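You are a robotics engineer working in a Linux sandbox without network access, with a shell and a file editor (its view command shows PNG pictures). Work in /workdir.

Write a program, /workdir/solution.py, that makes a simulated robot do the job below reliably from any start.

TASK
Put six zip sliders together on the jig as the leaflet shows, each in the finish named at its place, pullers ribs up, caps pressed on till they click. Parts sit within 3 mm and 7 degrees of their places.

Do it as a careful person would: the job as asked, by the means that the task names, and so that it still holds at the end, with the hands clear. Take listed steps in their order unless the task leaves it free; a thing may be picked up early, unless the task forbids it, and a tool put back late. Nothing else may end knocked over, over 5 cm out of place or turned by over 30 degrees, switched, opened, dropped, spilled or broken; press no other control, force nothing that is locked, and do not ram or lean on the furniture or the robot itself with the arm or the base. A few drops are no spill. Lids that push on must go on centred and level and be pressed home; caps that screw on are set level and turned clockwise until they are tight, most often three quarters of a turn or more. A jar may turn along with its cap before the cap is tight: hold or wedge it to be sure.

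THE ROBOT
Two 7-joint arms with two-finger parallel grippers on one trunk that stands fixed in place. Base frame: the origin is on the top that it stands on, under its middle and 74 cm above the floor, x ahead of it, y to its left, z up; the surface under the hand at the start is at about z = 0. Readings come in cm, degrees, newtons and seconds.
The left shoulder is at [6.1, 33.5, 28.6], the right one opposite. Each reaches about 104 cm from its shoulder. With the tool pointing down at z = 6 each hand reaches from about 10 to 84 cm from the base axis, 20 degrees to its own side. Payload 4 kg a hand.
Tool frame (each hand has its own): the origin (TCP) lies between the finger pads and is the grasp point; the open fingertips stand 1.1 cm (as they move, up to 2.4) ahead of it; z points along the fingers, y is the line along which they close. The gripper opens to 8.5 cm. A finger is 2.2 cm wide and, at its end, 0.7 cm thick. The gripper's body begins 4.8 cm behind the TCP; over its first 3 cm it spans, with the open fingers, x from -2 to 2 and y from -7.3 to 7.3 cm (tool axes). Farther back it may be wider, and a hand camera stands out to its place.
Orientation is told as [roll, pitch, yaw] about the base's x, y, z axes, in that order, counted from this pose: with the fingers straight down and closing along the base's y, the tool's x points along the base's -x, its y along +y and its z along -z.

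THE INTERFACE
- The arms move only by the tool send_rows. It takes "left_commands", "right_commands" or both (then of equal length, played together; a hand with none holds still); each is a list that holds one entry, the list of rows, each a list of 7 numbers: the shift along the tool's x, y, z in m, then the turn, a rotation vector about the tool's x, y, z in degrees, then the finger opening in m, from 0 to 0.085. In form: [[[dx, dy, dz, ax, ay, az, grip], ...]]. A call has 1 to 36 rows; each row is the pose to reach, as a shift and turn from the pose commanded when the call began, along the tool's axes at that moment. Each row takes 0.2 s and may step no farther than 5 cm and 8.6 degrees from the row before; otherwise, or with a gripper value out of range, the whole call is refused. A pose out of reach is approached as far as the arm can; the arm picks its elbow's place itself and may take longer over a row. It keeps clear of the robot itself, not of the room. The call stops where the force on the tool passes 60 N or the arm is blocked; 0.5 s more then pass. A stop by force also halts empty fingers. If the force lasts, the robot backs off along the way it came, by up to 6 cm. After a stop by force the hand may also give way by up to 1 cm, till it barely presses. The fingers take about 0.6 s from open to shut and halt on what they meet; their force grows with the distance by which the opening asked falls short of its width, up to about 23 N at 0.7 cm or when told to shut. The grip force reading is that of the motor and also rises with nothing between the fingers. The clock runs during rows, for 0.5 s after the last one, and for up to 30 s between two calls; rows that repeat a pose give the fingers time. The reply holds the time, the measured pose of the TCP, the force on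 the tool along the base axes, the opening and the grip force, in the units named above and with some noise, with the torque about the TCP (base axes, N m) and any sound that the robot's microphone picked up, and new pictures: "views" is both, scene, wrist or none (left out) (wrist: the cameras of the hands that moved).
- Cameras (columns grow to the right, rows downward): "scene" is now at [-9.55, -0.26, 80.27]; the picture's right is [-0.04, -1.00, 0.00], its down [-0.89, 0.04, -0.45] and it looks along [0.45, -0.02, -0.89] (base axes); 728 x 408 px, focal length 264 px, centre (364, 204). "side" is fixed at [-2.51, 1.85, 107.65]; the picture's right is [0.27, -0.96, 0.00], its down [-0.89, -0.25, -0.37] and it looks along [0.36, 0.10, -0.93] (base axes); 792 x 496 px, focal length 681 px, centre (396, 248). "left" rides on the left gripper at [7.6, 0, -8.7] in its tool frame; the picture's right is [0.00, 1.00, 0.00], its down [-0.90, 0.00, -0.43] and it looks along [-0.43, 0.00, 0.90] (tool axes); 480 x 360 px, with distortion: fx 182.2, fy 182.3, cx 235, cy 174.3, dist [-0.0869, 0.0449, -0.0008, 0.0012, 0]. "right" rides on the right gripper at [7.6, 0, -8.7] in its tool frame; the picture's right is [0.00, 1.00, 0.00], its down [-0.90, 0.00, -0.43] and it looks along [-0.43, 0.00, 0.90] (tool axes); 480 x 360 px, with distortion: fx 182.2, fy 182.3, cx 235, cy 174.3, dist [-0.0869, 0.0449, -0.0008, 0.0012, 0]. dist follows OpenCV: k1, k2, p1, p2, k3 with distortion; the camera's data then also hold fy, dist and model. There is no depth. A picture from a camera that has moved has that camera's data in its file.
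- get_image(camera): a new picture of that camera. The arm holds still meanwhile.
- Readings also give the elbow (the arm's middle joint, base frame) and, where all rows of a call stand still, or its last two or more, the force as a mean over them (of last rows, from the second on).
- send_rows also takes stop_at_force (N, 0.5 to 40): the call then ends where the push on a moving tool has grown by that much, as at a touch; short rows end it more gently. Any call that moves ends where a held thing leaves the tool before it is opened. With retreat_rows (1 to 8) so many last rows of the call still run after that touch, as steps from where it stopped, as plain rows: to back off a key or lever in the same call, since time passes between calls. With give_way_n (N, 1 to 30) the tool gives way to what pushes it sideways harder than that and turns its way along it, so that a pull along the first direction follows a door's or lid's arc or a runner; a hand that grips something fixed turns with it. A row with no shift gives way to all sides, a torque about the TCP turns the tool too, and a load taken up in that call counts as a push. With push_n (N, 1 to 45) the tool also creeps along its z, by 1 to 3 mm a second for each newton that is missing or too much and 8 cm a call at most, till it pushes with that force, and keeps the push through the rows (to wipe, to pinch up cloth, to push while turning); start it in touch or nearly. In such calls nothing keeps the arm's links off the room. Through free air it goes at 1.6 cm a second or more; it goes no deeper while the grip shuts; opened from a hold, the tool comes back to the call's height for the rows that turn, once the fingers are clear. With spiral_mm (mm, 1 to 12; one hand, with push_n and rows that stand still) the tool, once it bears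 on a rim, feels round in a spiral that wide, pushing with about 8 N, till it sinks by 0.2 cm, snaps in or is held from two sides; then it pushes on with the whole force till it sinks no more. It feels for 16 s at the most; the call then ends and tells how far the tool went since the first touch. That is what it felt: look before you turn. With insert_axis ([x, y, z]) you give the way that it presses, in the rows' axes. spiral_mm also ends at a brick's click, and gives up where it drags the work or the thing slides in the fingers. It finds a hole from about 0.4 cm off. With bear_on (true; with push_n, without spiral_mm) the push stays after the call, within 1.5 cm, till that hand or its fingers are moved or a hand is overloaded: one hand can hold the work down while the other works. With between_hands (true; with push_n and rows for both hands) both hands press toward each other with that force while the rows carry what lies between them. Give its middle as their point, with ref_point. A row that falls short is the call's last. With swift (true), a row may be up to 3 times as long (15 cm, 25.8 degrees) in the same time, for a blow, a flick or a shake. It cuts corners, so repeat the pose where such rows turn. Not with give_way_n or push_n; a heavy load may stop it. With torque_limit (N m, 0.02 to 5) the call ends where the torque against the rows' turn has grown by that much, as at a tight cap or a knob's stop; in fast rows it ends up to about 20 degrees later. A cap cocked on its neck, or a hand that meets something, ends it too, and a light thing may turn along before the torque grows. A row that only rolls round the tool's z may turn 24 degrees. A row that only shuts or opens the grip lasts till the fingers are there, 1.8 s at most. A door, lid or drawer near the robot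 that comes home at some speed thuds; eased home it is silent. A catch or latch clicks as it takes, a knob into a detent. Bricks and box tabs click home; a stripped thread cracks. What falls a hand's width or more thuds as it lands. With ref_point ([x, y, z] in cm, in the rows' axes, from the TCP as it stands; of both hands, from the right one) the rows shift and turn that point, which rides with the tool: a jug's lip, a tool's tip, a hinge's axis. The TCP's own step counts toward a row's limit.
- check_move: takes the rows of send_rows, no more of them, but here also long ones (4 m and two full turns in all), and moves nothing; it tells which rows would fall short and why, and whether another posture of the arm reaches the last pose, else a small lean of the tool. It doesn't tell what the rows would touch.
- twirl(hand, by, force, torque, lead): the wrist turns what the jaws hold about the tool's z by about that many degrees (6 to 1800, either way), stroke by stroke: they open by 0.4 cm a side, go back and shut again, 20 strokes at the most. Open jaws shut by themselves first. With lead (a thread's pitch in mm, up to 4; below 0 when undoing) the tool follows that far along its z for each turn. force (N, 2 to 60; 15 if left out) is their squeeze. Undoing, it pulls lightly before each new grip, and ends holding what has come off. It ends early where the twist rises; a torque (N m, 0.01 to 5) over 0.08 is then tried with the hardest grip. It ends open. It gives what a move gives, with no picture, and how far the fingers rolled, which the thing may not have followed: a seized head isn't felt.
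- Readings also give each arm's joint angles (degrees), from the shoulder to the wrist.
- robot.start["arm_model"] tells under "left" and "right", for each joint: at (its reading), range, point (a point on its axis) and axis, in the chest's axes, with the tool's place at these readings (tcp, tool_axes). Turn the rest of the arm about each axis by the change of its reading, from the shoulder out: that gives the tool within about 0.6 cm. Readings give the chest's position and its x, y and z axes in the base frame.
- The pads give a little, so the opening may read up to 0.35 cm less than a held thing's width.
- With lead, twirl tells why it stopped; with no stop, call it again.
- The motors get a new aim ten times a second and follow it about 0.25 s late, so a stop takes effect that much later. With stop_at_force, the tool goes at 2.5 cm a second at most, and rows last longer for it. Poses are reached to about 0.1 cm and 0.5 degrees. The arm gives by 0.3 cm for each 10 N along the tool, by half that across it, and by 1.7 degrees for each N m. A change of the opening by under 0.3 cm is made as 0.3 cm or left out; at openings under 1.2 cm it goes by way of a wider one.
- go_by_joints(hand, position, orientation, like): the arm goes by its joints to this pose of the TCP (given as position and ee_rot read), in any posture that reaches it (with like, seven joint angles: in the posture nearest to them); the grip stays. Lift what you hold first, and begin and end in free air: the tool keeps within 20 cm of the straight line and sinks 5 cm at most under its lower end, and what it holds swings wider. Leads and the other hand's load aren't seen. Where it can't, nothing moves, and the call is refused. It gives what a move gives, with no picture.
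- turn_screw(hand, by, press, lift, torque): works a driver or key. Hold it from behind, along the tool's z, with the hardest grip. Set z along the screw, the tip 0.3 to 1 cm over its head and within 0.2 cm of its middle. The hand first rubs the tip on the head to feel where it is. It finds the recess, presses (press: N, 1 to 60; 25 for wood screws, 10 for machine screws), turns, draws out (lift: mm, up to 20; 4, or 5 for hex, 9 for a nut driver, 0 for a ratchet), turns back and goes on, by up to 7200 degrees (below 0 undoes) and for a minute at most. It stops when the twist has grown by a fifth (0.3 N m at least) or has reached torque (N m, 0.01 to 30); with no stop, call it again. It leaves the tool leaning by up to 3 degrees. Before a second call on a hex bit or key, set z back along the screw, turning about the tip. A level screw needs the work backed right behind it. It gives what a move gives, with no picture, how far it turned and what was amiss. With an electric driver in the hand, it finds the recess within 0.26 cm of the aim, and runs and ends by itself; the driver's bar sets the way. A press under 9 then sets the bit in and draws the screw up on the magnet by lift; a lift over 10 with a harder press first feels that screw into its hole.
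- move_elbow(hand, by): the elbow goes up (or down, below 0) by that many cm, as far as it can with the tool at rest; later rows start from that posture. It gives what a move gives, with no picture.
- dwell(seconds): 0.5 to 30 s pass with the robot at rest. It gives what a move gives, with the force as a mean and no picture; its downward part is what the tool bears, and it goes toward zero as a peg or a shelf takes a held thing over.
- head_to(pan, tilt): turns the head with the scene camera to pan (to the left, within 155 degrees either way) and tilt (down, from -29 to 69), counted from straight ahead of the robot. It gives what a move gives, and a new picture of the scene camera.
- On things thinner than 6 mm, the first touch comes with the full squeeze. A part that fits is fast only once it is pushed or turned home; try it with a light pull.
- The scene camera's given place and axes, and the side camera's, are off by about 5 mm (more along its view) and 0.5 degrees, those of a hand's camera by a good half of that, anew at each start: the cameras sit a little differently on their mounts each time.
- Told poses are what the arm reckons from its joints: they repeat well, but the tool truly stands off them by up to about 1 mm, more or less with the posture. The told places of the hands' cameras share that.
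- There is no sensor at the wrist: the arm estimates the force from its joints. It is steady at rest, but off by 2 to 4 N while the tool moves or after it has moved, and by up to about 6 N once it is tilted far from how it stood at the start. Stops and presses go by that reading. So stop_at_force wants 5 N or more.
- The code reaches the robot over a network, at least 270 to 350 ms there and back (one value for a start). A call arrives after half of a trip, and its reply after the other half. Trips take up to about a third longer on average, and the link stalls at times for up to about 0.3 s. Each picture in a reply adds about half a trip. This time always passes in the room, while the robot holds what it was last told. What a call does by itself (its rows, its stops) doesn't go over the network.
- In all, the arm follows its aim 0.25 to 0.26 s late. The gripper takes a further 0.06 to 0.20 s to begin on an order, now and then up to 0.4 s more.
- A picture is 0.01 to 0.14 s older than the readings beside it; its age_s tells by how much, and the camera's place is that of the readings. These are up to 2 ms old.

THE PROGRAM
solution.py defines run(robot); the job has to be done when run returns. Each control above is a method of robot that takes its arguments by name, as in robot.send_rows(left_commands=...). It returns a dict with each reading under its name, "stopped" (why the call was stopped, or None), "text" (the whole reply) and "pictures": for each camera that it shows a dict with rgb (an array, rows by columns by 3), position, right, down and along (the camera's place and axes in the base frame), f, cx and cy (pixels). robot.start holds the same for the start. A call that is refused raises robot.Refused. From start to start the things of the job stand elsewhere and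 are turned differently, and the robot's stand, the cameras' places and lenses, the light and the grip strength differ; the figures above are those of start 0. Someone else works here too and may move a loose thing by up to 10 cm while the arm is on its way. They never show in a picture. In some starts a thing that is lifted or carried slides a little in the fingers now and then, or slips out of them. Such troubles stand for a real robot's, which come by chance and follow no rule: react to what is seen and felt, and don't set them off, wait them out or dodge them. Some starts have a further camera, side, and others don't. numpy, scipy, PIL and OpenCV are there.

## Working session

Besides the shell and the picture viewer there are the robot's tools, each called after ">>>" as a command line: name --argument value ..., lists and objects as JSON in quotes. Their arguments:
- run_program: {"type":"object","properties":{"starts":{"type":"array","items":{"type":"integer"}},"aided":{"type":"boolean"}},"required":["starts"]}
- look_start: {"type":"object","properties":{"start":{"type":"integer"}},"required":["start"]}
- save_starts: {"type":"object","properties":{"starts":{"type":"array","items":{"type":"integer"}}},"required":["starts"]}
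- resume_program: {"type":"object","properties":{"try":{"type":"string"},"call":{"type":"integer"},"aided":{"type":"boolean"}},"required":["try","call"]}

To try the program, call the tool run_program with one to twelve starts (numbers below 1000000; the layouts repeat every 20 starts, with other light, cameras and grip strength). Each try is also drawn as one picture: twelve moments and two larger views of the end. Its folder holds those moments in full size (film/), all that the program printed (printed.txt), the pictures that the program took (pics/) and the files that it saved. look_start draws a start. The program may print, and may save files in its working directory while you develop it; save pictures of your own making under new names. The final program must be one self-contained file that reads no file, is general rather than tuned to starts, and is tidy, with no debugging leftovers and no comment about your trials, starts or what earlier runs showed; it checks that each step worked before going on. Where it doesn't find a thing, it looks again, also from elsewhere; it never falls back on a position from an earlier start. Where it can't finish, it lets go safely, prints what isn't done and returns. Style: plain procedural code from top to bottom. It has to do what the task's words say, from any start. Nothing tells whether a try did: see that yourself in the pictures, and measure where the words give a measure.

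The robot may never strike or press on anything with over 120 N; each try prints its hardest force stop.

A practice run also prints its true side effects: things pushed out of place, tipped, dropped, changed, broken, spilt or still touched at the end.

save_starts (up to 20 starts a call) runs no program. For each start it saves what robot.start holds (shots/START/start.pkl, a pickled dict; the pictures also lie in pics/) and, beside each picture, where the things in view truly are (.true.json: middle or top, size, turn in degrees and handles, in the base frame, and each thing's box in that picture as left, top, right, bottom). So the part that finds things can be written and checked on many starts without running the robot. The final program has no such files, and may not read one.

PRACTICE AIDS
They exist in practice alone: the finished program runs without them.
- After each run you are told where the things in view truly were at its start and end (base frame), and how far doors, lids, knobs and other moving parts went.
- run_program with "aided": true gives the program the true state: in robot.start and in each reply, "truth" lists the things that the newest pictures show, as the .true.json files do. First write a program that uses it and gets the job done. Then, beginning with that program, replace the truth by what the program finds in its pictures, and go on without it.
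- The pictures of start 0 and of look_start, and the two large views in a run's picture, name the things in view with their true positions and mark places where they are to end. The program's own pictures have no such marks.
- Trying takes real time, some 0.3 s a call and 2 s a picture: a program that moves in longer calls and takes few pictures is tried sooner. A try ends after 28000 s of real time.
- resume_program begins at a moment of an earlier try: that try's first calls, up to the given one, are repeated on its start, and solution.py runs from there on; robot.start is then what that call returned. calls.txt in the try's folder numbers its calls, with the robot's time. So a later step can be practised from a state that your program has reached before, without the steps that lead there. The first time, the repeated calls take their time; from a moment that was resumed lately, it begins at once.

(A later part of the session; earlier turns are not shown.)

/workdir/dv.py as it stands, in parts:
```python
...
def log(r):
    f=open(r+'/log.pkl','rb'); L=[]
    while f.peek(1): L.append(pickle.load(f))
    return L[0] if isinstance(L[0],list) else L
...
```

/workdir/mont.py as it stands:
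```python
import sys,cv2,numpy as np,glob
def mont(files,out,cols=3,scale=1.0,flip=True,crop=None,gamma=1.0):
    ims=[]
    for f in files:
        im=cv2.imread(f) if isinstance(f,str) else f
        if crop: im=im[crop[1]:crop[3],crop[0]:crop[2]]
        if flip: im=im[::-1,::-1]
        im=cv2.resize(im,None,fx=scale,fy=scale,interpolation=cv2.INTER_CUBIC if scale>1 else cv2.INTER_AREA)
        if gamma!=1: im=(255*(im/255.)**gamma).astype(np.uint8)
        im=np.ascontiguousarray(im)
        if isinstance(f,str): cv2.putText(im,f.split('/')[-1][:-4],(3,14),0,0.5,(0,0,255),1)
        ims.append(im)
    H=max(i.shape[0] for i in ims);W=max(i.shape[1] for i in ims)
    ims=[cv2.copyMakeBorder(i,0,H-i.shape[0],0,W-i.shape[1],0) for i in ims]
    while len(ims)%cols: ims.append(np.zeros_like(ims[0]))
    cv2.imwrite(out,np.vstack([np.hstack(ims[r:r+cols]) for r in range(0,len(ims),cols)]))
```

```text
truly, at the start (base frame, cm): gold slider body middle [47.4, 16.5, 1.7], turned 79.0 degrees; gold slider puller middle [44.5, 1.2, 1.9], turned -93.0 degrees; black slider body middle [32.4, 23.0, 1.7], turned -20.0 degrees; black slider puller middle [44.5, -19.6, 1.9], turned -92.0 degrees; silver slider body middle [50.0, 23.5, 1.7], turned -91.0 degrees; silver slider puller middle [44.5, 6.6, 1.9], turned -88.0 degrees; black slider body middle [25.3, 13.9, 1.7], turned 106.0 degrees; black slider puller middle [44.5, -3.8, 1.9], turned -89.0 degrees; silver slider body middle [19.6, 12.4, 1.3], turned 20.0 degrees; silver slider puller middle [44.5, -14.1, 1.9], turned -87.0 degrees; gold slider body middle [39.3, 31.3, 0.8], turned -176.0 degrees; gold slider puller middle [44.5, -9.1, 1.9], turned -91.0 degrees; gold slider cap middle [38.9, -31.3, 1.3], turned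 -133.0 degrees; black slider cap middle [20.7, -34.0, 1.0], turned -130.0 degrees; silver slider cap middle [35.9, -36.5, 1.3], turned 113.0 degrees; black slider cap middle [34.8, -30.3, 1.3], turned -44.0 degrees
truly, at the end (base frame, cm): gold slider body middle [31.0, -20.5, 2.7], turned -90.0 degrees; gold slider puller middle [33.7, -20.4, 3.2], turned -90.0 degrees; black slider body middle [31.1, 1.9, 2.7], turned -90.0 degrees; black slider puller middle [33.7, -9.3, 3.2], turned -90.0 degrees; silver slider body middle [31.0, -3.7, 2.7], turned -90.0 degrees; silver slider puller middle [33.7, -3.6, 3.2], turned -91.0 degrees; black slider body middle [31.0, -9.2, 2.7], turned -90.0 degrees; black slider puller middle [33.7, 2.0, 3.2], turned -90.0 degrees; silver slider body middle [31.0, -14.9, 2.7], turned -90.0 degrees; silver slider puller middle [33.7, -14.8, 3.2], turned -90.0 degrees; gold slider body middle [31.0, 7.5, 2.7], turned -90.0 degrees; gold slider puller middle [33.7, 7.6, 3.2], turned -89.0 degrees; gold slider cap middle [30.7, -20.5, 3.4], turned 91.0 degrees; black slider cap middle [30.8, -9.2, 3.4], turned 89.0 degrees; silver slider cap middle [30.8, -3.7, 3.4], turned 91.0 degrees; black slider cap middle [30.8, 1.9, 3.4], turned -89.0 degrees
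0, -36.5, 3.52] F [0.4, -0.5, -0.7] w 0.93 
  set (0, 0) 0.17 c395 [30.91, -3.62, 5.79] F [0.1, 0.1, 2.6] w 0.93 
  press 0.30: 0.17 c400 [30.91, -3.64, 6.38] F [-0.9, -2.0, 12.5] w 0.0 
  !! call 401 ['heard: snap']
  press 0.70: 0.04 c401 [30.88, -3.64, 6.25] F [-0.6, -3.2, 17.9] w 0.0 SNAP
PLAN t1058 c402 3 black cap [20.71, -33.97, 0.93] y135 t34 right w2.1 o3.7 cost 26.5 lean 28 stop [27.18, -12.08, 2.38] y-180 t6
PLAN t1058 c402 4 silver cap [28.25, -26.45, 1.29] y139 t0 left w0.9 o2.5 cost 2.6 lean 0 FIT
  check 0.06 [0.58]
  shut c407 [28.25, -26.44, 3.55] F [1.9, 0.1, -0.8] w 0.93 
  set (0, 0) 0.43 c414 [30.77, -14.8, 6.09] F [2.2, -1.0, 2.8] w 0.93 
  press 0.30: 0.10 c419 [30.84, -14.81, 6.31] F [0.2, 3.0, 6.4] w 0.0 
  press 0.70: 0.07 c420 [30.84, -14.82, 6.28] F [-0.5, 4.1, 13.4] w 0.0 
  !! call 421 ['heard: snap']
  press 0.95: -0.03 c421 [30.83, -14.78, 6.18] F [-1.5, 5.3, 15.9] w 0.0 SNAP
PLAN t1102 c422 5 gold cap [38.93, -31.27, 1.32] y137 t0 right w0.9 o2.5 cost 2.4 lean 0 FIT
  holder [ 0.06 -0.    0.  ] [0.43 0.3  0.35]
  seat p161 body [-0.03, 0.05, 0.0] [-0.0, -0.0, 0.6] s5.5 [0.66, 0.84, 0.62] T[g [-0.0, -0.09, 0.0] y1 t0]
  seat p161 puller [0.07, 0.05, 0.0] [-1.8, 3.0, 0.7] s9.2 [0.65, 0.64, 0.59] T[g [-0.01, -0.03, 0.06] y0 t0]
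  check 0.08 [0.79]
  shut c432 [38.95, -31.26, 3.49] F [0.5, -0.8, -0.1] w 0.93 
  set (0, 0) 0.13 c439 [30.87, -20.43, 5.7] F [0.7, -2.3, 4.1] w 0.93 
  press 0.30: 0.14 c444 [30.88, -20.35, 6.35] F [-0.7, -1.1, 11.6] w 0.0 
  !! call 445 ['heard: snap']
  press 0.70: 0.02 c445 [30.87, -20.37, 6.23] F [-0.4, -2.8, 21.2] w 0.0 SNAP
PLAN t1160 c446 3 black cap [20.71, -33.97, 0.93] y135 t34 right w2.1 o3.7 cost 26.5 lean 28 stop [27.18, -12.08, 2.38] y-180 t6
  check 0.03 [0.54]
  shut c450 [20.49, -33.23, 3.32] F [0.7, 0.3, 1.6] w 2.18 
  put down c453 [27.16, -11.63, 4.9] F [0.1, -2.5, 0.3] w 2.18 
  again p166 [27.2, -12.1] black cap [27.2, -11.98, 2.3] y180 t0 flat s2.9 tr1.9 [0.71, 0.6, 0.65] [0.1, -0.9] T[b [-0.1, 0.08, 0.0] y1 t0]
PLAN t1190 c458 3 black cap [27.2, -11.98, 2.3] y180 t0 right w0.9 o2.5 cost 2.5 lean 0 FIT
  check 0.1 [0.75]
  shut c462 [27.21, -12.05, 4.51] F [0.2, -0.2, -1.1] w 0.93 
  set (0, 0) 0.10 c469 [30.86, -9.26, 5.71] F [1.1, -0.1, 1.8] w 0.93 
  press 0.30: 0.11 c474 [30.84, -9.33, 6.32] F [-1.2, -1.5, 14.4] w 0.0 
  !! call 475 ['heard: snap']
  press 0.70: 0.03 c475 [30.82, -9.34, 6.24] F [-1.8, -2.7, 21.2] w 0.0 SNAP
END t 1231.4 calls 476 pictures 168 cpu 71 MB 342

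start 136: the program ran to its end; ended at 1339 s after 520 calls; force stops 0; side effects: none; picture: runs/028_start136/film.png
truly, at the start (base frame, cm): gold slider body middle [46.9, 36.0, 1.7], turned 81.0 degrees; gold slider puller middle [44.5, 11.2, 1.9], turned -93.0 degrees; black slider body middle [25.7, 40.8, 0.8], turned 7.0 degrees; black slider puller middle [44.5, -9.6, 1.9], turned -92.0 degrees; silver slider body middle [26.1, 24.8, 1.7], turned -58.0 degrees; silver slider puller middle [44.5, 16.6, 1.9], turned -88.0 degrees; black slider body middle [19.6, 22.3, 1.4], turned 71.0 degrees; black slider puller middle [44.5, 6.1, 1.9], turned -89.0 degrees; silver slider body middle [43.1, 26.4, 1.7], turned 11.0 degrees; silver slider puller middle [44.5, -4.2, 1.9], turned -87.0 degrees; gold slider body middle [34.8, 34.3, 1.7], turned 80.0 degrees; gold slider puller middle [44.5, 0.9, 1.9], turned -91.0 degrees; gold slider cap middle [44.8, -21.3, 1.3], turned 111.0 degrees; black slider cap middle [26.5, -32.7, 0.4], turned 39.0 degrees; silver slider cap middle [34.9, -28.3, 1.3], turned 53.0 degrees; black slider cap middle [34.5, -19.1, 1.3], turned -79.0 degrees
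truly, at the end (base frame, cm): gold slider body middle [31.0, -10.5, 2.7], turned -89.0 degrees; gold slider puller middle [33.7, 17.5, 3.2], turned -90.0 degrees; black slider body middle [31.0, 0.7, 2.7], turned -90.0 degrees; black slider puller middle [33.6, 0.8, 3.2], turned -90.0 degrees; silver slider body middle [31.0, 6.3, 2.7], turned -90.0 degrees; silver slider puller middle [33.7, 6.4, 3.2], turned -90.0 degrees; black slider body middle [31.0, 11.9, 2.7], turned -90.0 degrees; black slider puller middle [33.7, 12.0, 3.2], turned -91.0 degrees; silver slider body middle [31.0, -4.9, 2.7], turned -89.0 degrees; silver slider puller middle [33.6, -4.9, 3.2], turned -90.0 degrees; gold slider body middle [31.1, 17.5, 2.7], turned -90.0 degrees; gold slider puller middle [33.7, -10.5, 3.2], turned -91.0 degrees; gold slider cap middle [30.8, 17.5, 3.4], turned 90.0 degrees; black slider cap middle [30.8, 0.7, 3.4], turned 90.0 degrees; silver slider cap middle [30.8, -4.9, 3.4], turned -89.0 degrees; black slider cap middle [30.8, 11.9, 3.4], turned -89.0 degrees
.57 0.47 0.43]
  seat p182 body [-0.02, 0.04, 0.0] [-0.0, -0.0, 0.8] s5.1 [0.52, 0.69, 0.8] T[s [-0.06, 0.01, 0.0] y0 t0]
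  seat p182 puller [-0.01, 0.04, 0.0] [-0.8, 0.7, 0.7] s11.2 [0.77, 0.72, 0.7] T[s [-0.07, -0.01, 0.06] y0 t0]
  check 0.05 [0.59]
  shut c456 [34.89, -28.29, 3.56] F [0.7, -1.4, 1.4] w 0.92 
  set (0, 0) 0.11 c463 [30.88, -4.96, 5.77] F [1.9, -0.1, -0.5] w 0.92 
  press 0.30: 0.13 c468 [30.82, -4.91, 6.34] F [1.9, -2.7, 10.9] w 0.0 
  !! call 469 ['heard: snap']
  press 0.70: -0.02 c469 [30.81, -4.89, 6.19] F [-0.2, -4.6, 19.3] w 0.0 SNAP
PLAN t1221 c470 5 gold cap [39.61, -32.04, 0.4] y100 t180 right w2.1 o2.7 cost 59.3 lean 20 stop [27.15, -7.72, 3.39] y-150 t105
PLAN t1221 c470 5 gold cap [39.61, -32.04, 0.4] y100 t180 right w2.1 o2.7 cost 59.3 lean 20 stop [27.15, -7.72, 3.39] y-150 t105
  check 0.15 [0.72]
  shut c475 [39.93, -32.03, 2.79] F [-0.2, -0.9, 2.6] w 2.11 
  elbow right [-35.2, 54.1, -36.2, 120.7, -12.3, 44.2, 119.6] [33.29, -53.11, 53.49]
  !! call 478 right [29.84, -19.93, 6.25] aim [29.9, -19.9, 6.2] None ['right hand out of reach, approached as far as the arm can: row 1']
  elbow now [-15.2, 47.0, -7.3, 121.2, -36.2, 54.0, 146.5] [35.51, -41.59, 57.3]
  put down c480 [28.3, -9.69, 4.31] F [-1.0, 2.6, 2.3] w 2.11 
  again p187 [27.2, -7.8] gold cap [27.34, -8.09, 2.32] y31 t90 LEAN s3.2 tr1.8 [0.62, 0.52, 0.7] [1.1, -0.2] 
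PLAN t1264 c486 5 gold cap [27.34, -8.09, 2.32] y31 t90 right w2.1 o3.2 cost 23.4 lean 0 stop [27.15, -7.72, 2.57] y30 t25
  check 0.12 [0.74]
  shut c490 [27.06, -7.56, 4.42] F [2.9, -0.1, -1.3] w 2.09 
  put down c493 [27.97, -9.14, 4.05] F [-1.9, 1.2, 1.4] w 2.09 
  again p191 [27.1, -7.7] gold cap [27.32, -7.99, 2.31] y31 t0 flat s2.5 tr1.4 [0.63, 0.58, 0.75] [1.4, -0.3] 
PLAN t1294 c499 5 gold cap [27.32, -7.99, 2.31] y31 t0 right w0.9 o1.5 cost 2.6 lean 0 FIT
  holder [ 0.07  0.03 -0.  ] [0.35 0.55 0.33]
  seat p194 body [-0.04, 0.01, -0.0] [0.0, -0.0, 0.6] s5.7 [0.7, 0.8, 0.55] T[g [0.06, -0.02, 0.0] y0 t0]
  seat p194 puller [0.09, -0.02, 0.0] [0.5, 2.3, -0.7] s10.8 [0.74, 0.7, 0.67] T[g [-0.07, 0.01, 0.06] y-1 t0]
  check 0.05 [0.68]
  shut c506 [27.36, -8.0, 4.52] F [0.1, -2.6, 0.5] w 0.92 
  set (0, 0) 0.12 c512 [30.79, -10.52, 5.73] F [0.5, -0.9, 1.8] w 0.92 
  press 0.30: 0.13 c517 [30.8, -10.48, 6.34] F [1.0, -0.9, 12.2] w 0.0 
  !! call 518 ['heard: snap']
  press 0.70: 0.00 c518 [30.81, -10.47, 6.21] F [-0.7, -2.3, 20.7] w 0.0 SNAP
END t 1335.8 calls 519 pictures 196 cpu 111 MB 411

start 139: the program ran to its end; ended at 1967 s after 649 calls; force stops 0; side effects: none; picture: runs/028_start139/film.png
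truly, at the start (base frame, cm): gold slider body middle [35.4, 18.1, 1.7], turned 58.0 degrees; gold slider puller middle [44.5, 1.2, 1.9], turned -93.0 degrees; black slider body middle [34.1, 32.7, 0.8], turned -116.0 degrees; black slider puller middle [44.5, -19.6, 1.9], turned -92.0 degrees; silver slider body middle [46.8, 16.4, 1.7], turned 151.0 degrees; silver slider puller middle [44.5, 6.6, 1.9], turned -88.0 degrees; black slider body middle [43.0, 23.6, 1.7], turned -141.0 degrees; black slider puller middle [44.5, -3.8, 1.9], turned -89.0 degrees; silver slider body middle [23.2, 27.3, 1.3], turned -88.0 degrees; silver slider puller middle [44.5, -14.1, 1.9], turned -87.0 degrees; gold slider body middle [27.4, 32.2, 0.8], turned 54.0 degrees; gold slider puller middle [44.5, -9.1, 1.9], turned -91.0 degrees; gold slider cap middle [42.0, -29.1, 1.3], turned -83.0 degrees; black slider cap middle [22.8, -44.9, 0.4], turned -132.0 degrees; silver slider cap middle [35.6, -40.1, 1.0], turned 8.0 degrees; black slider cap middle [34.5, -29.1, 1.3], turned -79.0 degrees
truly, at the end (base frame, cm): gold slider body middle [31.0, 7.5, 2.7], turned -90.0 degrees; gold slider puller middle [33.7, 7.6, 3.2], turned -91.0 degrees; black slider body middle [30.9, -9.3, 2.7], turned -88.0 degrees; black slider puller middle [33.5, -9.3, 3.2], turned -89.0 degrees; silver slider body middle [30.9, -3.7, 2.7], turned -91.0 degrees; silver slider puller middle [33.7, -14.9, 3.2], turned -90.0 degrees; black slider body middle [31.0, 1.9, 2.7], turned -90.0 degrees; black slider puller middle [33.7, 2.0, 3.2], turned -91.0 degrees; silver slider body middle [31.1, -14.8, 2.7], turned -90.0 degrees; silver slider puller middle [33.6, -3.7, 3.2], turned -90.0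 degrees; gold slider body middle [31.0, -20.5, 2.7], turned -90.0 degrees; gold slider puller middle [33.6, -20.5, 3.2], turned -91.0 degrees; gold slider cap middle [30.7, 7.5, 3.4], turned -91.0 degrees; black slider cap middle [30.7, -9.3, 3.4], turned 92.0 degrees; silver slider cap middle [30.8, -14.8, 3.4], turned 90.0 degrees; black slider cap middle [30.7, 1.9, 3.4], turned -89.0 degrees
7, 2.29] y179 t0 right w0.9 o2.5 cost 2.3 lean 0 FIT
  holder [-0.02 -0.   -0.  ] [0.36 0.34 0.58]
  seat p262 body [-0.14, -0.07, 0.0] [-0.0, -0.0, 1.0] s4.4 [0.62, 0.61, 0.52] T[b [0.08, 0.05, -0.0] y2 t0]
  seat p262 puller [-0.0, -0.0, 0.0] [-0.5, 0.8, 0.5] s8.5 [0.65, 0.6, 0.6] T[b [0.05, 0.01, 0.06] y1 t0]
  check 0.06 [0.79]
  shut c581 [27.28, -9.15, 4.54] F [0.6, 0.0, 0.0] w 0.91 
  set (0, 0) 0.41 c588 [30.61, -9.35, 6.07] F [1.0, -0.8, 8.2] w 0.91 
  press 0.30: 0.05 c593 [30.57, -9.32, 6.26] F [-2.4, -0.8, 8.6] w 0.0 
  !! call 594 ['heard: snap']
  press 0.70: -0.06 c594 [30.57, -9.34, 6.15] F [-2.5, -2.5, 15.9] w 0.0 SNAP
PLAN t1841 c595 4 silver cap [35.5, -40.03, 0.93] y100 t32 right w0.9 o1.5 cost 15.1 lean 30 stop [27.13, -14.87, 2.34] y180 t0
  check 0.12 [0.71]
  shut c599 [35.41, -41.24, 2.93] F [-0.8, 0.2, 1.9] w 0.91 
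  put down c602 [27.08, -14.93, 4.63] F [-1.5, -0.8, -1.8] w 0.91 
  again p267 [27.1, -14.9] silver cap [27.35, -14.87, 2.28] y0 t0 flat s3.7 tr2.0 [0.77, 0.53, 0.5] [0.0, 0.5] T[s [0.05, -0.03, 0.02] y-180 t0]
PLAN t1873 c607 4 silver cap [27.35, -14.87, 2.28] y0 t0 right w0.9 o2.5 cost 0.1 lean 0 FIT
  holder [ 0.04  0.07 -0.  ] [0.51 0.46 0.53]
  seat p270 body [0.02, -0.04, 0.0] [0.0, -0.0, 0.3] s4.4 [0.62, 0.65, 0.59] T[s [0.07, -0.06, -0.0] y0 t0]
  seat p270 puller [0.04, -0.05, 0.0] [1.0, 1.5, 0.0] s11.0 [0.64, 0.77, 0.56] T[s [-0.01, -0.03, 0.06] y0 t0]
  check 0.06 [0.81]
  shut c614 [27.31, -14.8, 4.46] F [-0.9, 0.3, -1.6] w 0.91 
  set (0, 0) 0.39 c620 [30.82, -14.83, 5.97] F [-1.9, -2.9, 9.8] w 0.91 
  press 0.30: 0.05 c625 [30.86, -14.79, 6.26] F [-0.8, 0.2, 10.5] w 0.0 
  !! call 626 ['heard: snap']
  press 0.70: -0.06 c626 [30.85, -14.77, 6.15] F [-2.3, -3.2, 19.8] w 0.0 SNAP
PLAN t1915 c627 5 gold cap [41.23, -37.05, 1.3] y98 t0 right w0.9 o2.5 cost 1.1 lean 0 FIT
  holder [ 0.09 -0.03 -0.  ] [0.45 0.39 0.31]
  seat p274 body [0.01, 0.09, 0.0] [0.0, 0.0, 1.3] s5.5 [0.64, 0.86, 0.7] T[g [0.03, -0.08, -0.0] y-1 t0]
  seat p274 puller [-0.05, -0.01, 0.0] [0.7, 2.3, 0.5] s10.4 [0.74, 0.73, 0.58] T[g [-0.05, -0.02, 0.06] y0 t0]
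  check 0.11 [0.81]
  shut c635 [41.24, -37.12, 3.52] F [0.6, -0.2, 1.4] w 0.91 
  set (0, 0) 0.42 c641 [30.83, -20.46, 6.04] F [0.0, -3.1, 11.1] w 0.91 
  press 0.30: 0.05 c646 [30.89, -20.4, 6.26] F [-2.2, -1.8, 11.7] w 0.0 
  !! call 647 ['heard: snap']
  press 0.70: -0.06 c647 [30.9, -20.43, 6.15] F [-2.7, -1.8, 22.5] w 0.0 SNAP
END t 1964.3 calls 648 pictures 276 cpu 396 MB 473
```

```bash
cd /workdir; grep -B8 -A8 "call 637" runs/027_start117/printed.txt | cut -c1-200; ls runs/028_start124; sed -n 483,496p runs/028_start124/calls.txt | cut -c1-250; grep -c "press 1.50" runs/02[4-8]*/printed.txt | grep -v ":0"
```

```text
  press 0.70: -0.02 c620 [30.86, -14.91, 6.19] F [-1.4, 0.9, 16.5] w 0.0 SNAP
PLAN t1610 c621 5 gold cap [45.38, -37.86, 1.32] y69 t0 right w0.9 o2.5 cost 0.5 lean 0 FIT
  holder [ 0.03 -0.    0.  ] [0.35 0.42 0.37]
  seat p237 body [0.03, 0.03, 0.0] [0.0, -0.0, 1.0] s5.5 [0.6, 0.84, 0.61] T[g [0.02, -0.06, -0.0] y0 t0]
  seat p237 puller [0.07, -0.01, -0.0] [0.2, 2.5, 0.4] s12.2 [0.68, 0.75, 0.65] T[g [0.02, -0.13, 0.06] y0 t0]
  check 0.07 [0.65]
  shut c629 [45.39, -37.87, 3.57] F [0.3, 0.6, 1.2] w 0.93 
  set (0, 0) 0.13 c635 [30.78, -20.47, 5.78] F [0.4, 0.6, 5.1] w 0.93 
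  !! call 637 ['heard: snap']
  press 0.30: 0.14 c640 [30.79, -20.42, 6.35] F [-0.6, -0.2, 13.6] w 0.0 
  press 0.70: 0.11 c641 [30.8, -20.42, 6.32] F [-2.0, -1.2, 24.5] w 0.0 
  press 0.95: 0.10 c642 [30.83, -20.41, 6.31] F [-2.8, -1.7, 30.3] w 0.0 
  press 1.20: 0.09 c643 [30.84, -20.41, 6.3] F [-2.7, -2.8, 38.5] w 0.0 
  press 1.50: 0.07 c644 [30.87, -20.41, 6.28] F [-3.9, -3.5, 46.8] w 0.0 
END t 1660.5 calls 645 pictures 239 cpu 128 MB 402
calls.txt
film
film.png
log.pkl
pics
printed.txt
solution.py
483 1248.6 s send_rows
484 1249.8 s send_rows
485 1251.8 s send_rows
486 1252.8 s send_rows
487 1254.6 s send_rows
488 1256.0 s send_rows
489 1257.8 s send_rows
490 1260.4 s send_rows
491 1262.0 s send_rows
492 1263.4 s send_rows
493 1264.8 s send_rows
494 1266.2 s send_rows
495 1267.8 s send_rows
496 1272.2 s send_rows
runs/024_start48/printed.txt:1
runs/025_start76/printed.txt:2
runs/026_start89/printed.txt:2
runs/027_start109/printed.txt:1
runs/027_start112/printed.txt:1
runs/027_start117/printed.txt:1
runs/027_start118/printed.txt:2
runs/028_start124/printed.txt:1
runs/028_start126/printed.txt:1
runs/028_start129/printed.txt:4
runs/028_start135/printed.txt:1
```

View /workdir/runs/028_start124/film.png

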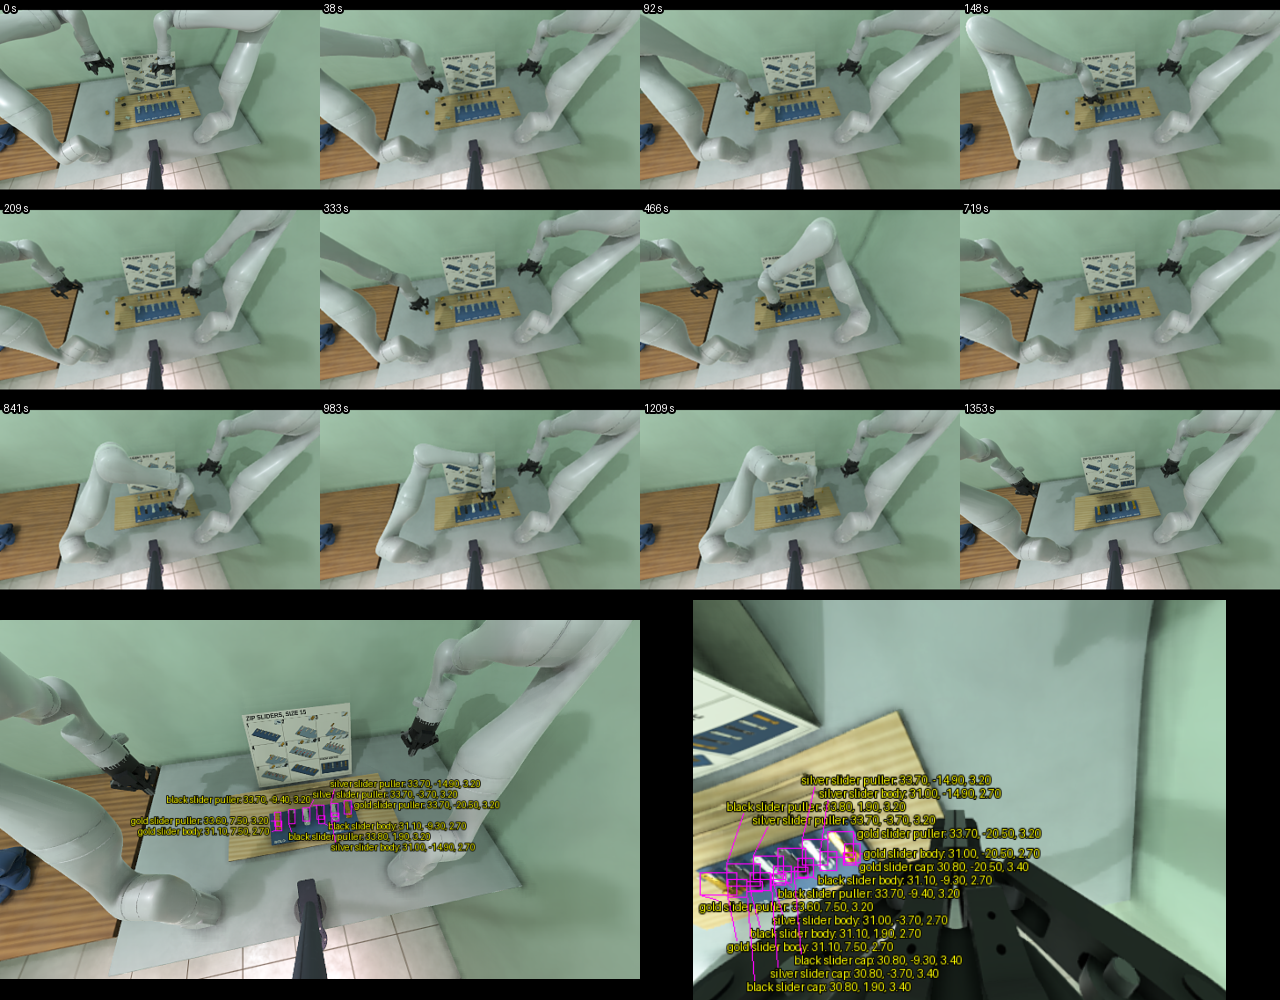

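```bash
cd /workdir; for f in $(grep -l "press 1.50" runs/02[4-8]*/printed.txt); do echo "== $f"; awk '/^PLAN/{buf=$0"\n"; next} /set \(|press|snap|unpressed/{buf=buf $0 "\n"} /press 1.50/{printf "%s", buf; getline; print; getline; print}' $f | cut -c1-140 | grep -v "press 0.95\|press 1.20"; done
```

```text
== runs/024_start48/printed.txt
PLAN t402 c130 0 gold cap [36.93, -24.07, 1.32] y-173 t0 right w0.9 o2.5 cost 1.5 lean 0 FIT
  set (0, 0) 0.45 c146 [25.77, 12.51, 6.1] F [-0.6, -4.5, 8.3] w 0.92 
  press 0.30: 0.19 c151 [25.76, 12.54, 6.4] F [-1.4, -2.4, 10.7] w 0.0 
  press 0.70: 0.18 c152 [25.76, 12.55, 6.39] F [-2.7, -5.5, 17.4] w 0.0 
  press 1.50: 0.15 c155 [25.77, 12.56, 6.36] F [-4.8, -10.6, 33.2] w 0.0 
  seat p87 cap [-0.05, -0.08, 0.14] [-0.0, -1.2, 2.6] s2.6 [0.59, 0.53, 0.44] T[g [0.02, 0.13, 0.15] y-179 t6]
  unpressed p87 [25.7, 12.5] gold cap [25.8, 12.41, 3.79] y3 t9 LEAN s2.3 tr1.3 [0.62, 0.51, 0.48] [1.4, -0.4] T[g [-0.1, 0.09, -0.09] y-179
== runs/025_start76/printed.txt
PLAN t1201 c466 2 silver cap [31.9, -16.18, 1.29] y36 t0 right w0.9 o2.5 cost 0.2 lean 0 FIT
  set (0, 0) 0.42 c479 [30.82, 6.44, 6.07] F [-2.7, -1.8, 7.3] w 0.91 
  press 0.30: 0.19 c484 [30.75, 6.43, 6.4] F [-1.8, -2.4, 10.2] w 0.0 
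  press 0.70: 0.17 c485 [30.75, 6.44, 6.38] F [-3.2, -3.0, 17.9] w 0.0 
  press 1.50: -0.03 c488 [30.76, 6.49, 6.18] F [-4.5, -7.0, 29.0] w 0.0 SNAP
PLAN t1250 c489 3 black cap [26.47, -32.67, 0.41] y129 t0 right w2.1 o3.7 cost 14.0 lean 20 stop [27.1, 3.59, 2.34] y-180 t0
  check 0.01 [0.77]
PLAN t1323 c522 4 silver cap [34.92, -28.28, 1.3] y142 t0 right w0.9 o2.5 cost 2.4 lean 0 FIT
  set (0, 0) 0.27 c536 [30.79, -4.74, 5.94] F [-0.7, -2.3, 5.6] w 0.91 
  press 0.30: 0.22 c541 [30.77, -4.7, 6.43] F [-2.3, -0.8, 14.2] w 0.0 
  press 0.70: 0.20 c542 [30.77, -4.67, 6.41] F [-2.2, -2.1, 23.0] w 0.0 
  press 1.50: 0.16 c545 [30.74, -4.66, 6.37] F [-4.6, -5.5, 40.5] w 0.0 
  seat p197 cap [-0.03, 0.0, 0.29] [-0.0, -1.3, -4.6] s1.4 [0.57, 0.49, 0.38] T[s [0.07, -0.13, 0.01] y0 t5]
  unpressed p197 [30.8, -4.7] silver cap [30.73, -4.77, 3.69] y-4 t1 flat s1.4 tr0.8 [0.57, 0.49, 0.38] [0.0, 0.4] T[s [0.07, -0.13, 0.01] y
== runs/026_start89/printed.txt
PLAN t1214 c458 0 gold cap [37.0, -24.16, 1.31] y-177 t0 right w0.9 o2.5 cost 1.4 lean 0 FIT
  set (0, 0) 0.28 c474 [25.62, 12.43, 5.91] F [0.4, -0.8, 6.2] w 0.92 
  press 0.30: 0.23 c479 [25.77, 12.47, 6.44] F [-2.1, -2.6, 10.8] w 0.0 
  press 0.70: 0.21 c480 [25.76, 12.47, 6.42] F [-3.0, -5.2, 18.8] w 0.0 
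  press 1.50: 0.18 c483 [25.76, 12.47, 6.39] F [-4.8, -10.5, 34.9] w 0.0 
  seat p220 cap [0.0, -0.05, 0.52] [0.3, -2.7, 2.2] s2.3 [0.61, 0.45, 0.51] T[g [-0.19, 0.13, -0.22] y-180 t6]
  unpressed p220 [25.7, 12.4] gold cap [25.79, 12.37, 3.92] y2 t3 flat s2.3 tr1.3 [0.61, 0.45, 0.51] [1.5, -0.4] T[g [-0.19, 0.13, -0.22] y-
PLAN t1312 c499 0 gold cap [22.26, 9.8, 2.31] y-0 t0 right w0.9 o2.5 cost 0.6 lean 0 FIT
  set (0, 0) 0.22 c512 [25.87, 12.46, 5.92] F [-0.2, -0.6, 5.5] w 0.92 
  press 0.30: 0.13 c517 [25.81, 12.52, 6.34] F [-0.2, -0.3, 7.4] w 0.0 
  press 0.70: 0.11 c518 [25.81, 12.54, 6.32] F [-1.3, -3.0, 15.2] w 0.0 
  press 1.50: 0.08 c521 [25.82, 12.55, 6.29] F [-3.5, -8.3, 30.9] w 0.0 
  !! call 522 ['heard: snap']
PLAN t1359 c522 1 black body [26.64, 37.28, 0.78] y-98 t0 left w3.4 o5.0 cost 16.1 lean 10 stop [22.18, 6.88, 2.74] y-60 t0
== runs/027_start109/printed.txt
PLAN t612 c198 0 gold cap [37.0, -22.08, 1.3] y18 t0 right w0.9 o2.5 cost 0.3 lean 0 FIT
  set (0, 0) 0.50 c210 [25.52, 12.68, 6.16] F [0.9, 0.3, 11.5] w 0.91 
  set (0.2, 0) 0.48 c214 [25.73, 12.64, 6.14] F [-0.9, -2.1, 9.9] w 0.91 
  set (-0.2, 0) 0.49 c218 [25.37, 12.69, 6.15] F [0.9, -3.2, 8.1] w 0.91 
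  set (0, 0.15) 0.52 c222 [25.48, 12.83, 6.18] F [-1.2, 0.1, 9.8] w 0.91 
  set (0, -0.15) 0.51 c226 [25.49, 12.56, 6.17] F [-1.6, -1.3, 8.4] w 0.91 
  set (0.42, 0) 0.52 c230 [25.94, 12.7, 6.18] F [-0.1, -0.7, 10.0] w 0.91 
  set (-0.42, 0) 0.43 c234 [25.02, 12.63, 6.09] F [-1.1, -3.7, 7.5] w 0.91 
  press 0.30: 0.27 c239 [25.63, 12.69, 6.48] F [0.5, -2.4, 11.7] w 0.0 
  press 0.70: 0.25 c240 [25.63, 12.7, 6.46] F [-0.1, -5.1, 19.9] w 0.0 
  press 1.50: 0.23 c243 [25.63, 12.71, 6.44] F [-2.1, -8.5, 34.8] w 0.0 
  seat p130 cap [0.2, -0.11, 0.02] [-0.3, -3.7, -2.2] s1.7 [0.59, 0.48, 0.39] T[g [-0.94, -0.03, 0.18] y4 t12]
  unpressed p130 [25.1, 12.6] gold cap [24.63, 12.52, 3.54] y4 t14 LEAN s2.2 tr1.2 [0.68, 0.48, 0.53] [1.6, -0.2] T[g [0.17, -0.02, 0.06] y4
== runs/027_start112/printed.txt
PLAN t660 c190 0 silver cap [27.3, 17.48, 2.31] y0 t0 right w0.9 o2.5 cost 0.6 lean 0 FIT
  set (0, 0) 0.12 c203 [30.95, 17.52, 5.76] F [-0.8, -1.5, 2.5] w 0.92 
  press 0.30: 0.18 c208 [30.93, 17.65, 6.39] F [-0.3, -2.6, 9.0] w 0.0 
  !! call 209 ['heard: snap']
  press 0.70: 0.08 c209 [30.92, 17.63, 6.29] F [-1.0, -3.9, 14.9] w 0.0 SNAP
  press 1.50: 0.06 c212 [30.93, 17.64, 6.27] F [-3.8, -8.4, 28.7] w 0.0 
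PLAN t705 c213 1 black body [27.38, 25.95, 1.66] y-152 t0 right w1.7 o3.3 cost 8.9 lean 0 stop [27.18, 11.81, 2.74] y0 t0
  check 0.15 [0.83]
== runs/027_start117/printed.txt
PLAN t1610 c621 5 gold cap [45.38, -37.86, 1.32] y69 t0 right w0.9 o2.5 cost 0.5 lean 0 FIT
  set (0, 0) 0.13 c635 [30.78, -20.47, 5.78] F [0.4, 0.6, 5.1] w 0.93 
  !! call 637 ['heard: snap']
  press 0.30: 0.14 c640 [30.79, -20.42, 6.35] F [-0.6, -0.2, 13.6] w 0.0 
  press 0.70: 0.11 c641 [30.8, -20.42, 6.32] F [-2.0, -1.2, 24.5] w 0.0 
  press 1.50: 0.07 c644 [30.87, -20.41, 6.28] F [-3.9, -3.5, 46.8] w 0.0 
END t 1660.5 calls 645 pictures 239 cpu 128 MB 402
END t 1660.5 calls 645 pictures 239 cpu 128 MB 402
== runs/027_start118/printed.txt
PLAN t582 c192 0 gold cap [36.08, -29.45, 1.3] y-17 t0 right w0.9 o2.5 cost 0.3 lean 0 FIT
  set (0, 0) 0.38 c209 [25.78, 17.5, 6.03] F [-0.3, -0.8, 4.6] w 0.92 
  press 0.30: 0.18 c214 [25.81, 17.48, 6.39] F [-0.3, -3.5, 7.6] w 0.0 
  !! call 215 ['heard: snap']
  press 0.70: 0.08 c215 [25.79, 17.5, 6.29] F [-0.2, -4.6, 13.7] w 0.0 SNAP
  press 1.50: 0.05 c218 [25.79, 17.52, 6.26] F [-1.9, -9.3, 27.6] w 0.0 
PLAN t647 c219 1 black body [30.81, 27.35, 1.67] y-152 t0 right w1.7 o3.3 cost 8.7 lean 0 stop [22.1, 11.99, 2.74] y0 t0
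  check 0.02 [0.84]
PLAN t1245 c450 1 black cap [25.74, -16.81, 1.3] y21 t0 right w0.9 o2.5 cost 1.6 lean 0 FIT
  set (0, 0) 0.15 c466 [25.79, 11.88, 5.76] F [-0.4, -1.8, 2.7] w 0.92 
  press 0.30: 0.17 c471 [25.87, 11.97, 6.38] F [-2.1, -1.6, 8.5] w 0.0 
  !! call 472 ['heard: snap']
  press 0.70: 0.07 c472 [25.83, 11.96, 6.28] F [-1.1, -1.9, 14.4] w 0.0 SNAP
  press 1.50: 0.04 c475 [25.83, 11.97, 6.25] F [-2.9, -6.4, 29.7] w 0.0 
PLAN t1303 c476 2 silver cap [26.7, -25.3, 1.29] y176 t0 left w0.9 o2.5 cost 2.6 lean 0 FIT
  check 0.09 [0.62]
== runs/028_start124/printed.txt
PLAN t1222 c473 4 silver cap [27.32, -15.0, 2.27] y178 t0 left w0.9 o2.5 cost 1.8 lean 0 FIT
  set (0, 0) 0.12 c485 [30.86, -14.84, 5.76] F [-0.5, -0.1, 3.0] w 0.93 
  !! call 487 ['heard: snap']
  press 0.30: 0.12 c490 [30.88, -14.88, 6.33] F [-2.0, 4.4, 12.5] w 0.0 
  press 0.70: 0.10 c491 [30.88, -14.89, 6.31] F [-2.1, 6.5, 19.4] w 0.0 
  press 1.50: 0.08 c494 [30.9, -14.92, 6.29] F [-4.4, 10.8, 32.1] w 0.0 
PLAN t1267 c495 5 gold cap [45.08, -31.85, 1.3] y159 t0 right w0.9 o2.5 cost 6.6 lean 0 stop [27.18, -17.75, 2.34] y-180 t0
  check 0.06 [0.68]
== runs/028_start126/printed.txt
PLAN t1111 c424 2 silver cap [27.46, -26.03, 1.3] y124 t0 left w0.9 o2.5 cost 2.9 lean 0 FIT
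  set (0, 0) 0.09 c435 [30.69, -3.63, 5.74] F [-0.5, -1.1, 1.9] w 0.92 
  !! call 437 ['heard: snap']
  press 0.30: 0.16 c440 [30.78, -3.73, 6.37] F [0.2, 1.4, 9.7] w 0.0 
  press 0.70: 0.14 c441 [30.8, -3.76, 6.35] F [-0.9, 4.1, 18.6] w 0.0 
  press 1.50: 0.09 c444 [30.85, -3.77, 6.3] F [-2.7, 6.6, 35.1] w 0.0 
PLAN t1154 c445 3 black cap [16.55, -37.01, 0.4] y157 t0 right w0.9 o2.5 cost 20.8 lean 30 stop [27.21, -9.3, 2.34] y-180 t0
PLAN t1154 c445 4 silver cap [33.92, -40.66, 0.39] y156 t0 right w2.1 o3.2 cost 19.2 lean 0 stop [27.22, -12.1, 2.34] y-30 t0
== runs/028_start129/printed.txt
PLAN t1266 c469 2 silver cap [22.27, 4.0, 2.29] y1 t0 left w0.9 o2.5 cost 0.4 lean 0 FIT
  set (0, 0) 0.49 c482 [25.81, 1.37, 6.12] F [-0.6, 1.6, 11.2] w 0.92 
  set (0.2, 0) 0.52 c486 [26.02, 1.38, 6.15] F [0.4, 1.2, 10.3] w 0.92 
  set (-0.2, 0) 0.54 c490 [25.62, 1.42, 6.17] F [-0.7, 1.2, 11.3] w 0.92 
  set (0, 0.15) 0.53 c494 [25.83, 1.56, 6.16] F [-0.4, 0.7, 12.1] w 0.92 
  set (0, -0.15) 0.20 c498 [25.79, 1.3, 5.83] F [0.2, 0.4, 5.5] w 0.92 
  press 0.30: 0.21 c503 [25.81, 1.48, 6.42] F [-0.9, 1.7, 13.1] w 0.0 
  press 0.70: 0.18 c504 [25.81, 1.48, 6.39] F [-2.3, 5.4, 24.2] w 0.0 
  press 1.50: 0.13 c507 [25.82, 1.52, 6.34] F [-4.3, 9.0, 41.7] w 0.0 
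  seat p200 cap [-0.04, 0.0, 0.28] [-0.5, -2.0, -3.5] s1.4 [0.49, 0.27, 0.43] 
  unpressed p200 [25.8, 1.3] silver cap [25.74, 1.45, 3.68] y-4 t2 flat s1.4 tr0.8 [0.49, 0.27, 0.43] [0.1, 0.4] 
PLAN t1480 c570 4 silver cap [30.92, -26.19, 1.28] y104 t0 right w0.9 o2.5 cost 1.9 lean 0 FIT
  set (0, 0) 0.22 c584 [25.79, -9.88, 5.81] F [0.6, -1.2, 3.9] w 0.92 
  press 0.30: 0.19 c589 [25.85, -9.88, 6.4] F [-1.6, -1.4, 16.0] w 0.0 
  press 0.70: 0.17 c590 [25.85, -9.86, 6.38] F [-2.7, -2.5, 26.4] w 0.0 
  press 1.50: 0.12 c593 [25.88, -9.81, 6.33] F [-4.9, -5.3, 45.8] w 0.0 
  seat p223 cap [0.04, 0.07, 0.28] [-0.3, -1.5, -2.9] s0.9 [0.3, 0.27, 0.47] T[s [-0.06, -0.04, 0.02] y0 t5]
  unpressed p223 [25.8, -9.9] None
PLAN t1571 c609 4 silver cap [22.1, -9.88, 2.29] y179 t0 right w0.9 o2.5 cost 2.0 lean 0 FIT
  set (0, 0) 0.19 c624 [25.86, -9.95, 5.86] F [1.0, 0.8, 6.6] w 0.92 
  press 0.30: 0.18 c629 [25.85, -9.8, 6.39] F [-1.9, -1.2, 15.0] w 0.0 
  press 0.70: 0.14 c630 [25.85, -9.77, 6.35] F [-3.3, -2.5, 25.6] w 0.0 
  press 1.50: 0.12 c633 [25.86, -9.75, 6.33] F [-3.9, -5.8, 44.6] w 0.0 
  seat p234 cap [-0.01, -0.03, 0.21] [-1.0, -0.2, -2.1] s1.1 [0.27, 0.26, 0.56] T[s [-0.01, 0.01, 0.09] y-180 t5]
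  unpressed p234 [25.9, -10.0] None
PLAN t1746 c680 4 silver cap [22.25, 9.67, 2.3] y-0 t0 right w0.9 o2.5 cost 0.5 lean 0 FIT
  set (0, 0) 0.25 c694 [25.85, -9.9, 5.86] F [2.4, -0.8, 5.2] w 0.92 
  press 0.30: 0.22 c699 [25.87, -9.91, 6.43] F [-1.9, -0.9, 14.8] w 0.0 
  press 0.70: 0.19 c700 [25.87, -9.88, 6.4] F [-4.3, -1.3, 27.1] w 0.0 
  press 1.50: 0.14 c703 [25.87, -9.82, 6.35] F [-5.8, -4.2, 45.0] w 0.0 
  seat p256 cap [0.28, 0.14, 0.66] [-0.5, -1.5, -2.6] s1.1 [0.37, 0.51, 0.4] T[s [-0.29, -0.12, -0.36] y-180 t6]
  unpressed p256 [25.8, -10.0] silver cap [26.09, -9.78, 4.06] y-2 t2 flat s1.1 tr0.6 [0.37, 0.51, 0.4] [0.1, 0.5] T[s [-0.29, -0.12, -0.36]
== runs/028_start135/printed.txt
PLAN t373 c127 0 gold cap [44.02, -34.61, 1.31] y-15 t0 right w0.9 o2.5 cost 0.2 lean 0 FIT
  set (0, 0) 0.13 c145 [30.77, 7.47, 5.72] F [1.1, 2.3, 2.3] w 0.93 
  press 0.30: 0.17 c150 [30.81, 7.48, 6.38] F [0.2, -0.4, 8.9] w 0.0 
  !! call 151 ['heard: snap']
  press 0.70: 0.07 c151 [30.82, 7.47, 6.28] F [-0.9, -2.3, 15.0] w 0.0 SNAP
  press 1.50: 0.05 c154 [30.82, 7.48, 6.26] F [-3.3, -6.5, 30.6] w 0.0 
PLAN t440 c155 1 black body [32.38, 23.03, 1.67] y70 t0 left w1.7 o3.3 cost 7.1 lean 0 stop [27.11, 1.92, 2.74] y0 t0
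  check 0.08 [0.85]
```

```bash
cd /workdir; cat > t55.py <<'E'
from dv import *
for run,y in (('026_start89',12.5),('027_start117',-20.5),('028_start124',-14.9),('028_start126',-3.7),('027_start112',17.5),('027_start118',17.5),('027_start118',11.9),('028_start135',7.5)):
    L=log('runs/'+run); last=None
    for i,e in enumerate(L[:-1]):
        for t in e['truth'] or []:
            if t['name'].endswith('cap') and abs(t['centre'][1]-y)<.5 and t['centre'][2]>3:
                s=(t['name'],t['centre'],t['tilt'])
                if s!=last: print(run,i,e['tag'],*s, {k:v for k,v in t.items() if k not in('name','centre','tilt','boxes','box')} if last is None else '')
                last=s
    print(run,len(L))
E
python t55.py
```

```text
026_start89 218 c485 gold slider cap [25.6, 12.5, 3.7] 6 {'size': [0.9, 2.1, 0.8], 'yaw': 90.0, 'foot_top_z': [3.1, 4.2]}
026_start89 229 c524 gold slider cap [25.8, 12.5, 3.6] 0 
026_start89 370
027_start117 240
028_start124 202
028_start126 204
027_start112 341
027_start118 214
027_start118 188 c479 black slider cap [25.8, 11.9, 3.4] 0 {'size': [0.9, 2.1, 0.8], 'yaw': 91.0, 'foot_top_z': [3.0, 3.9]}
027_start118 214
028_start135 169
```

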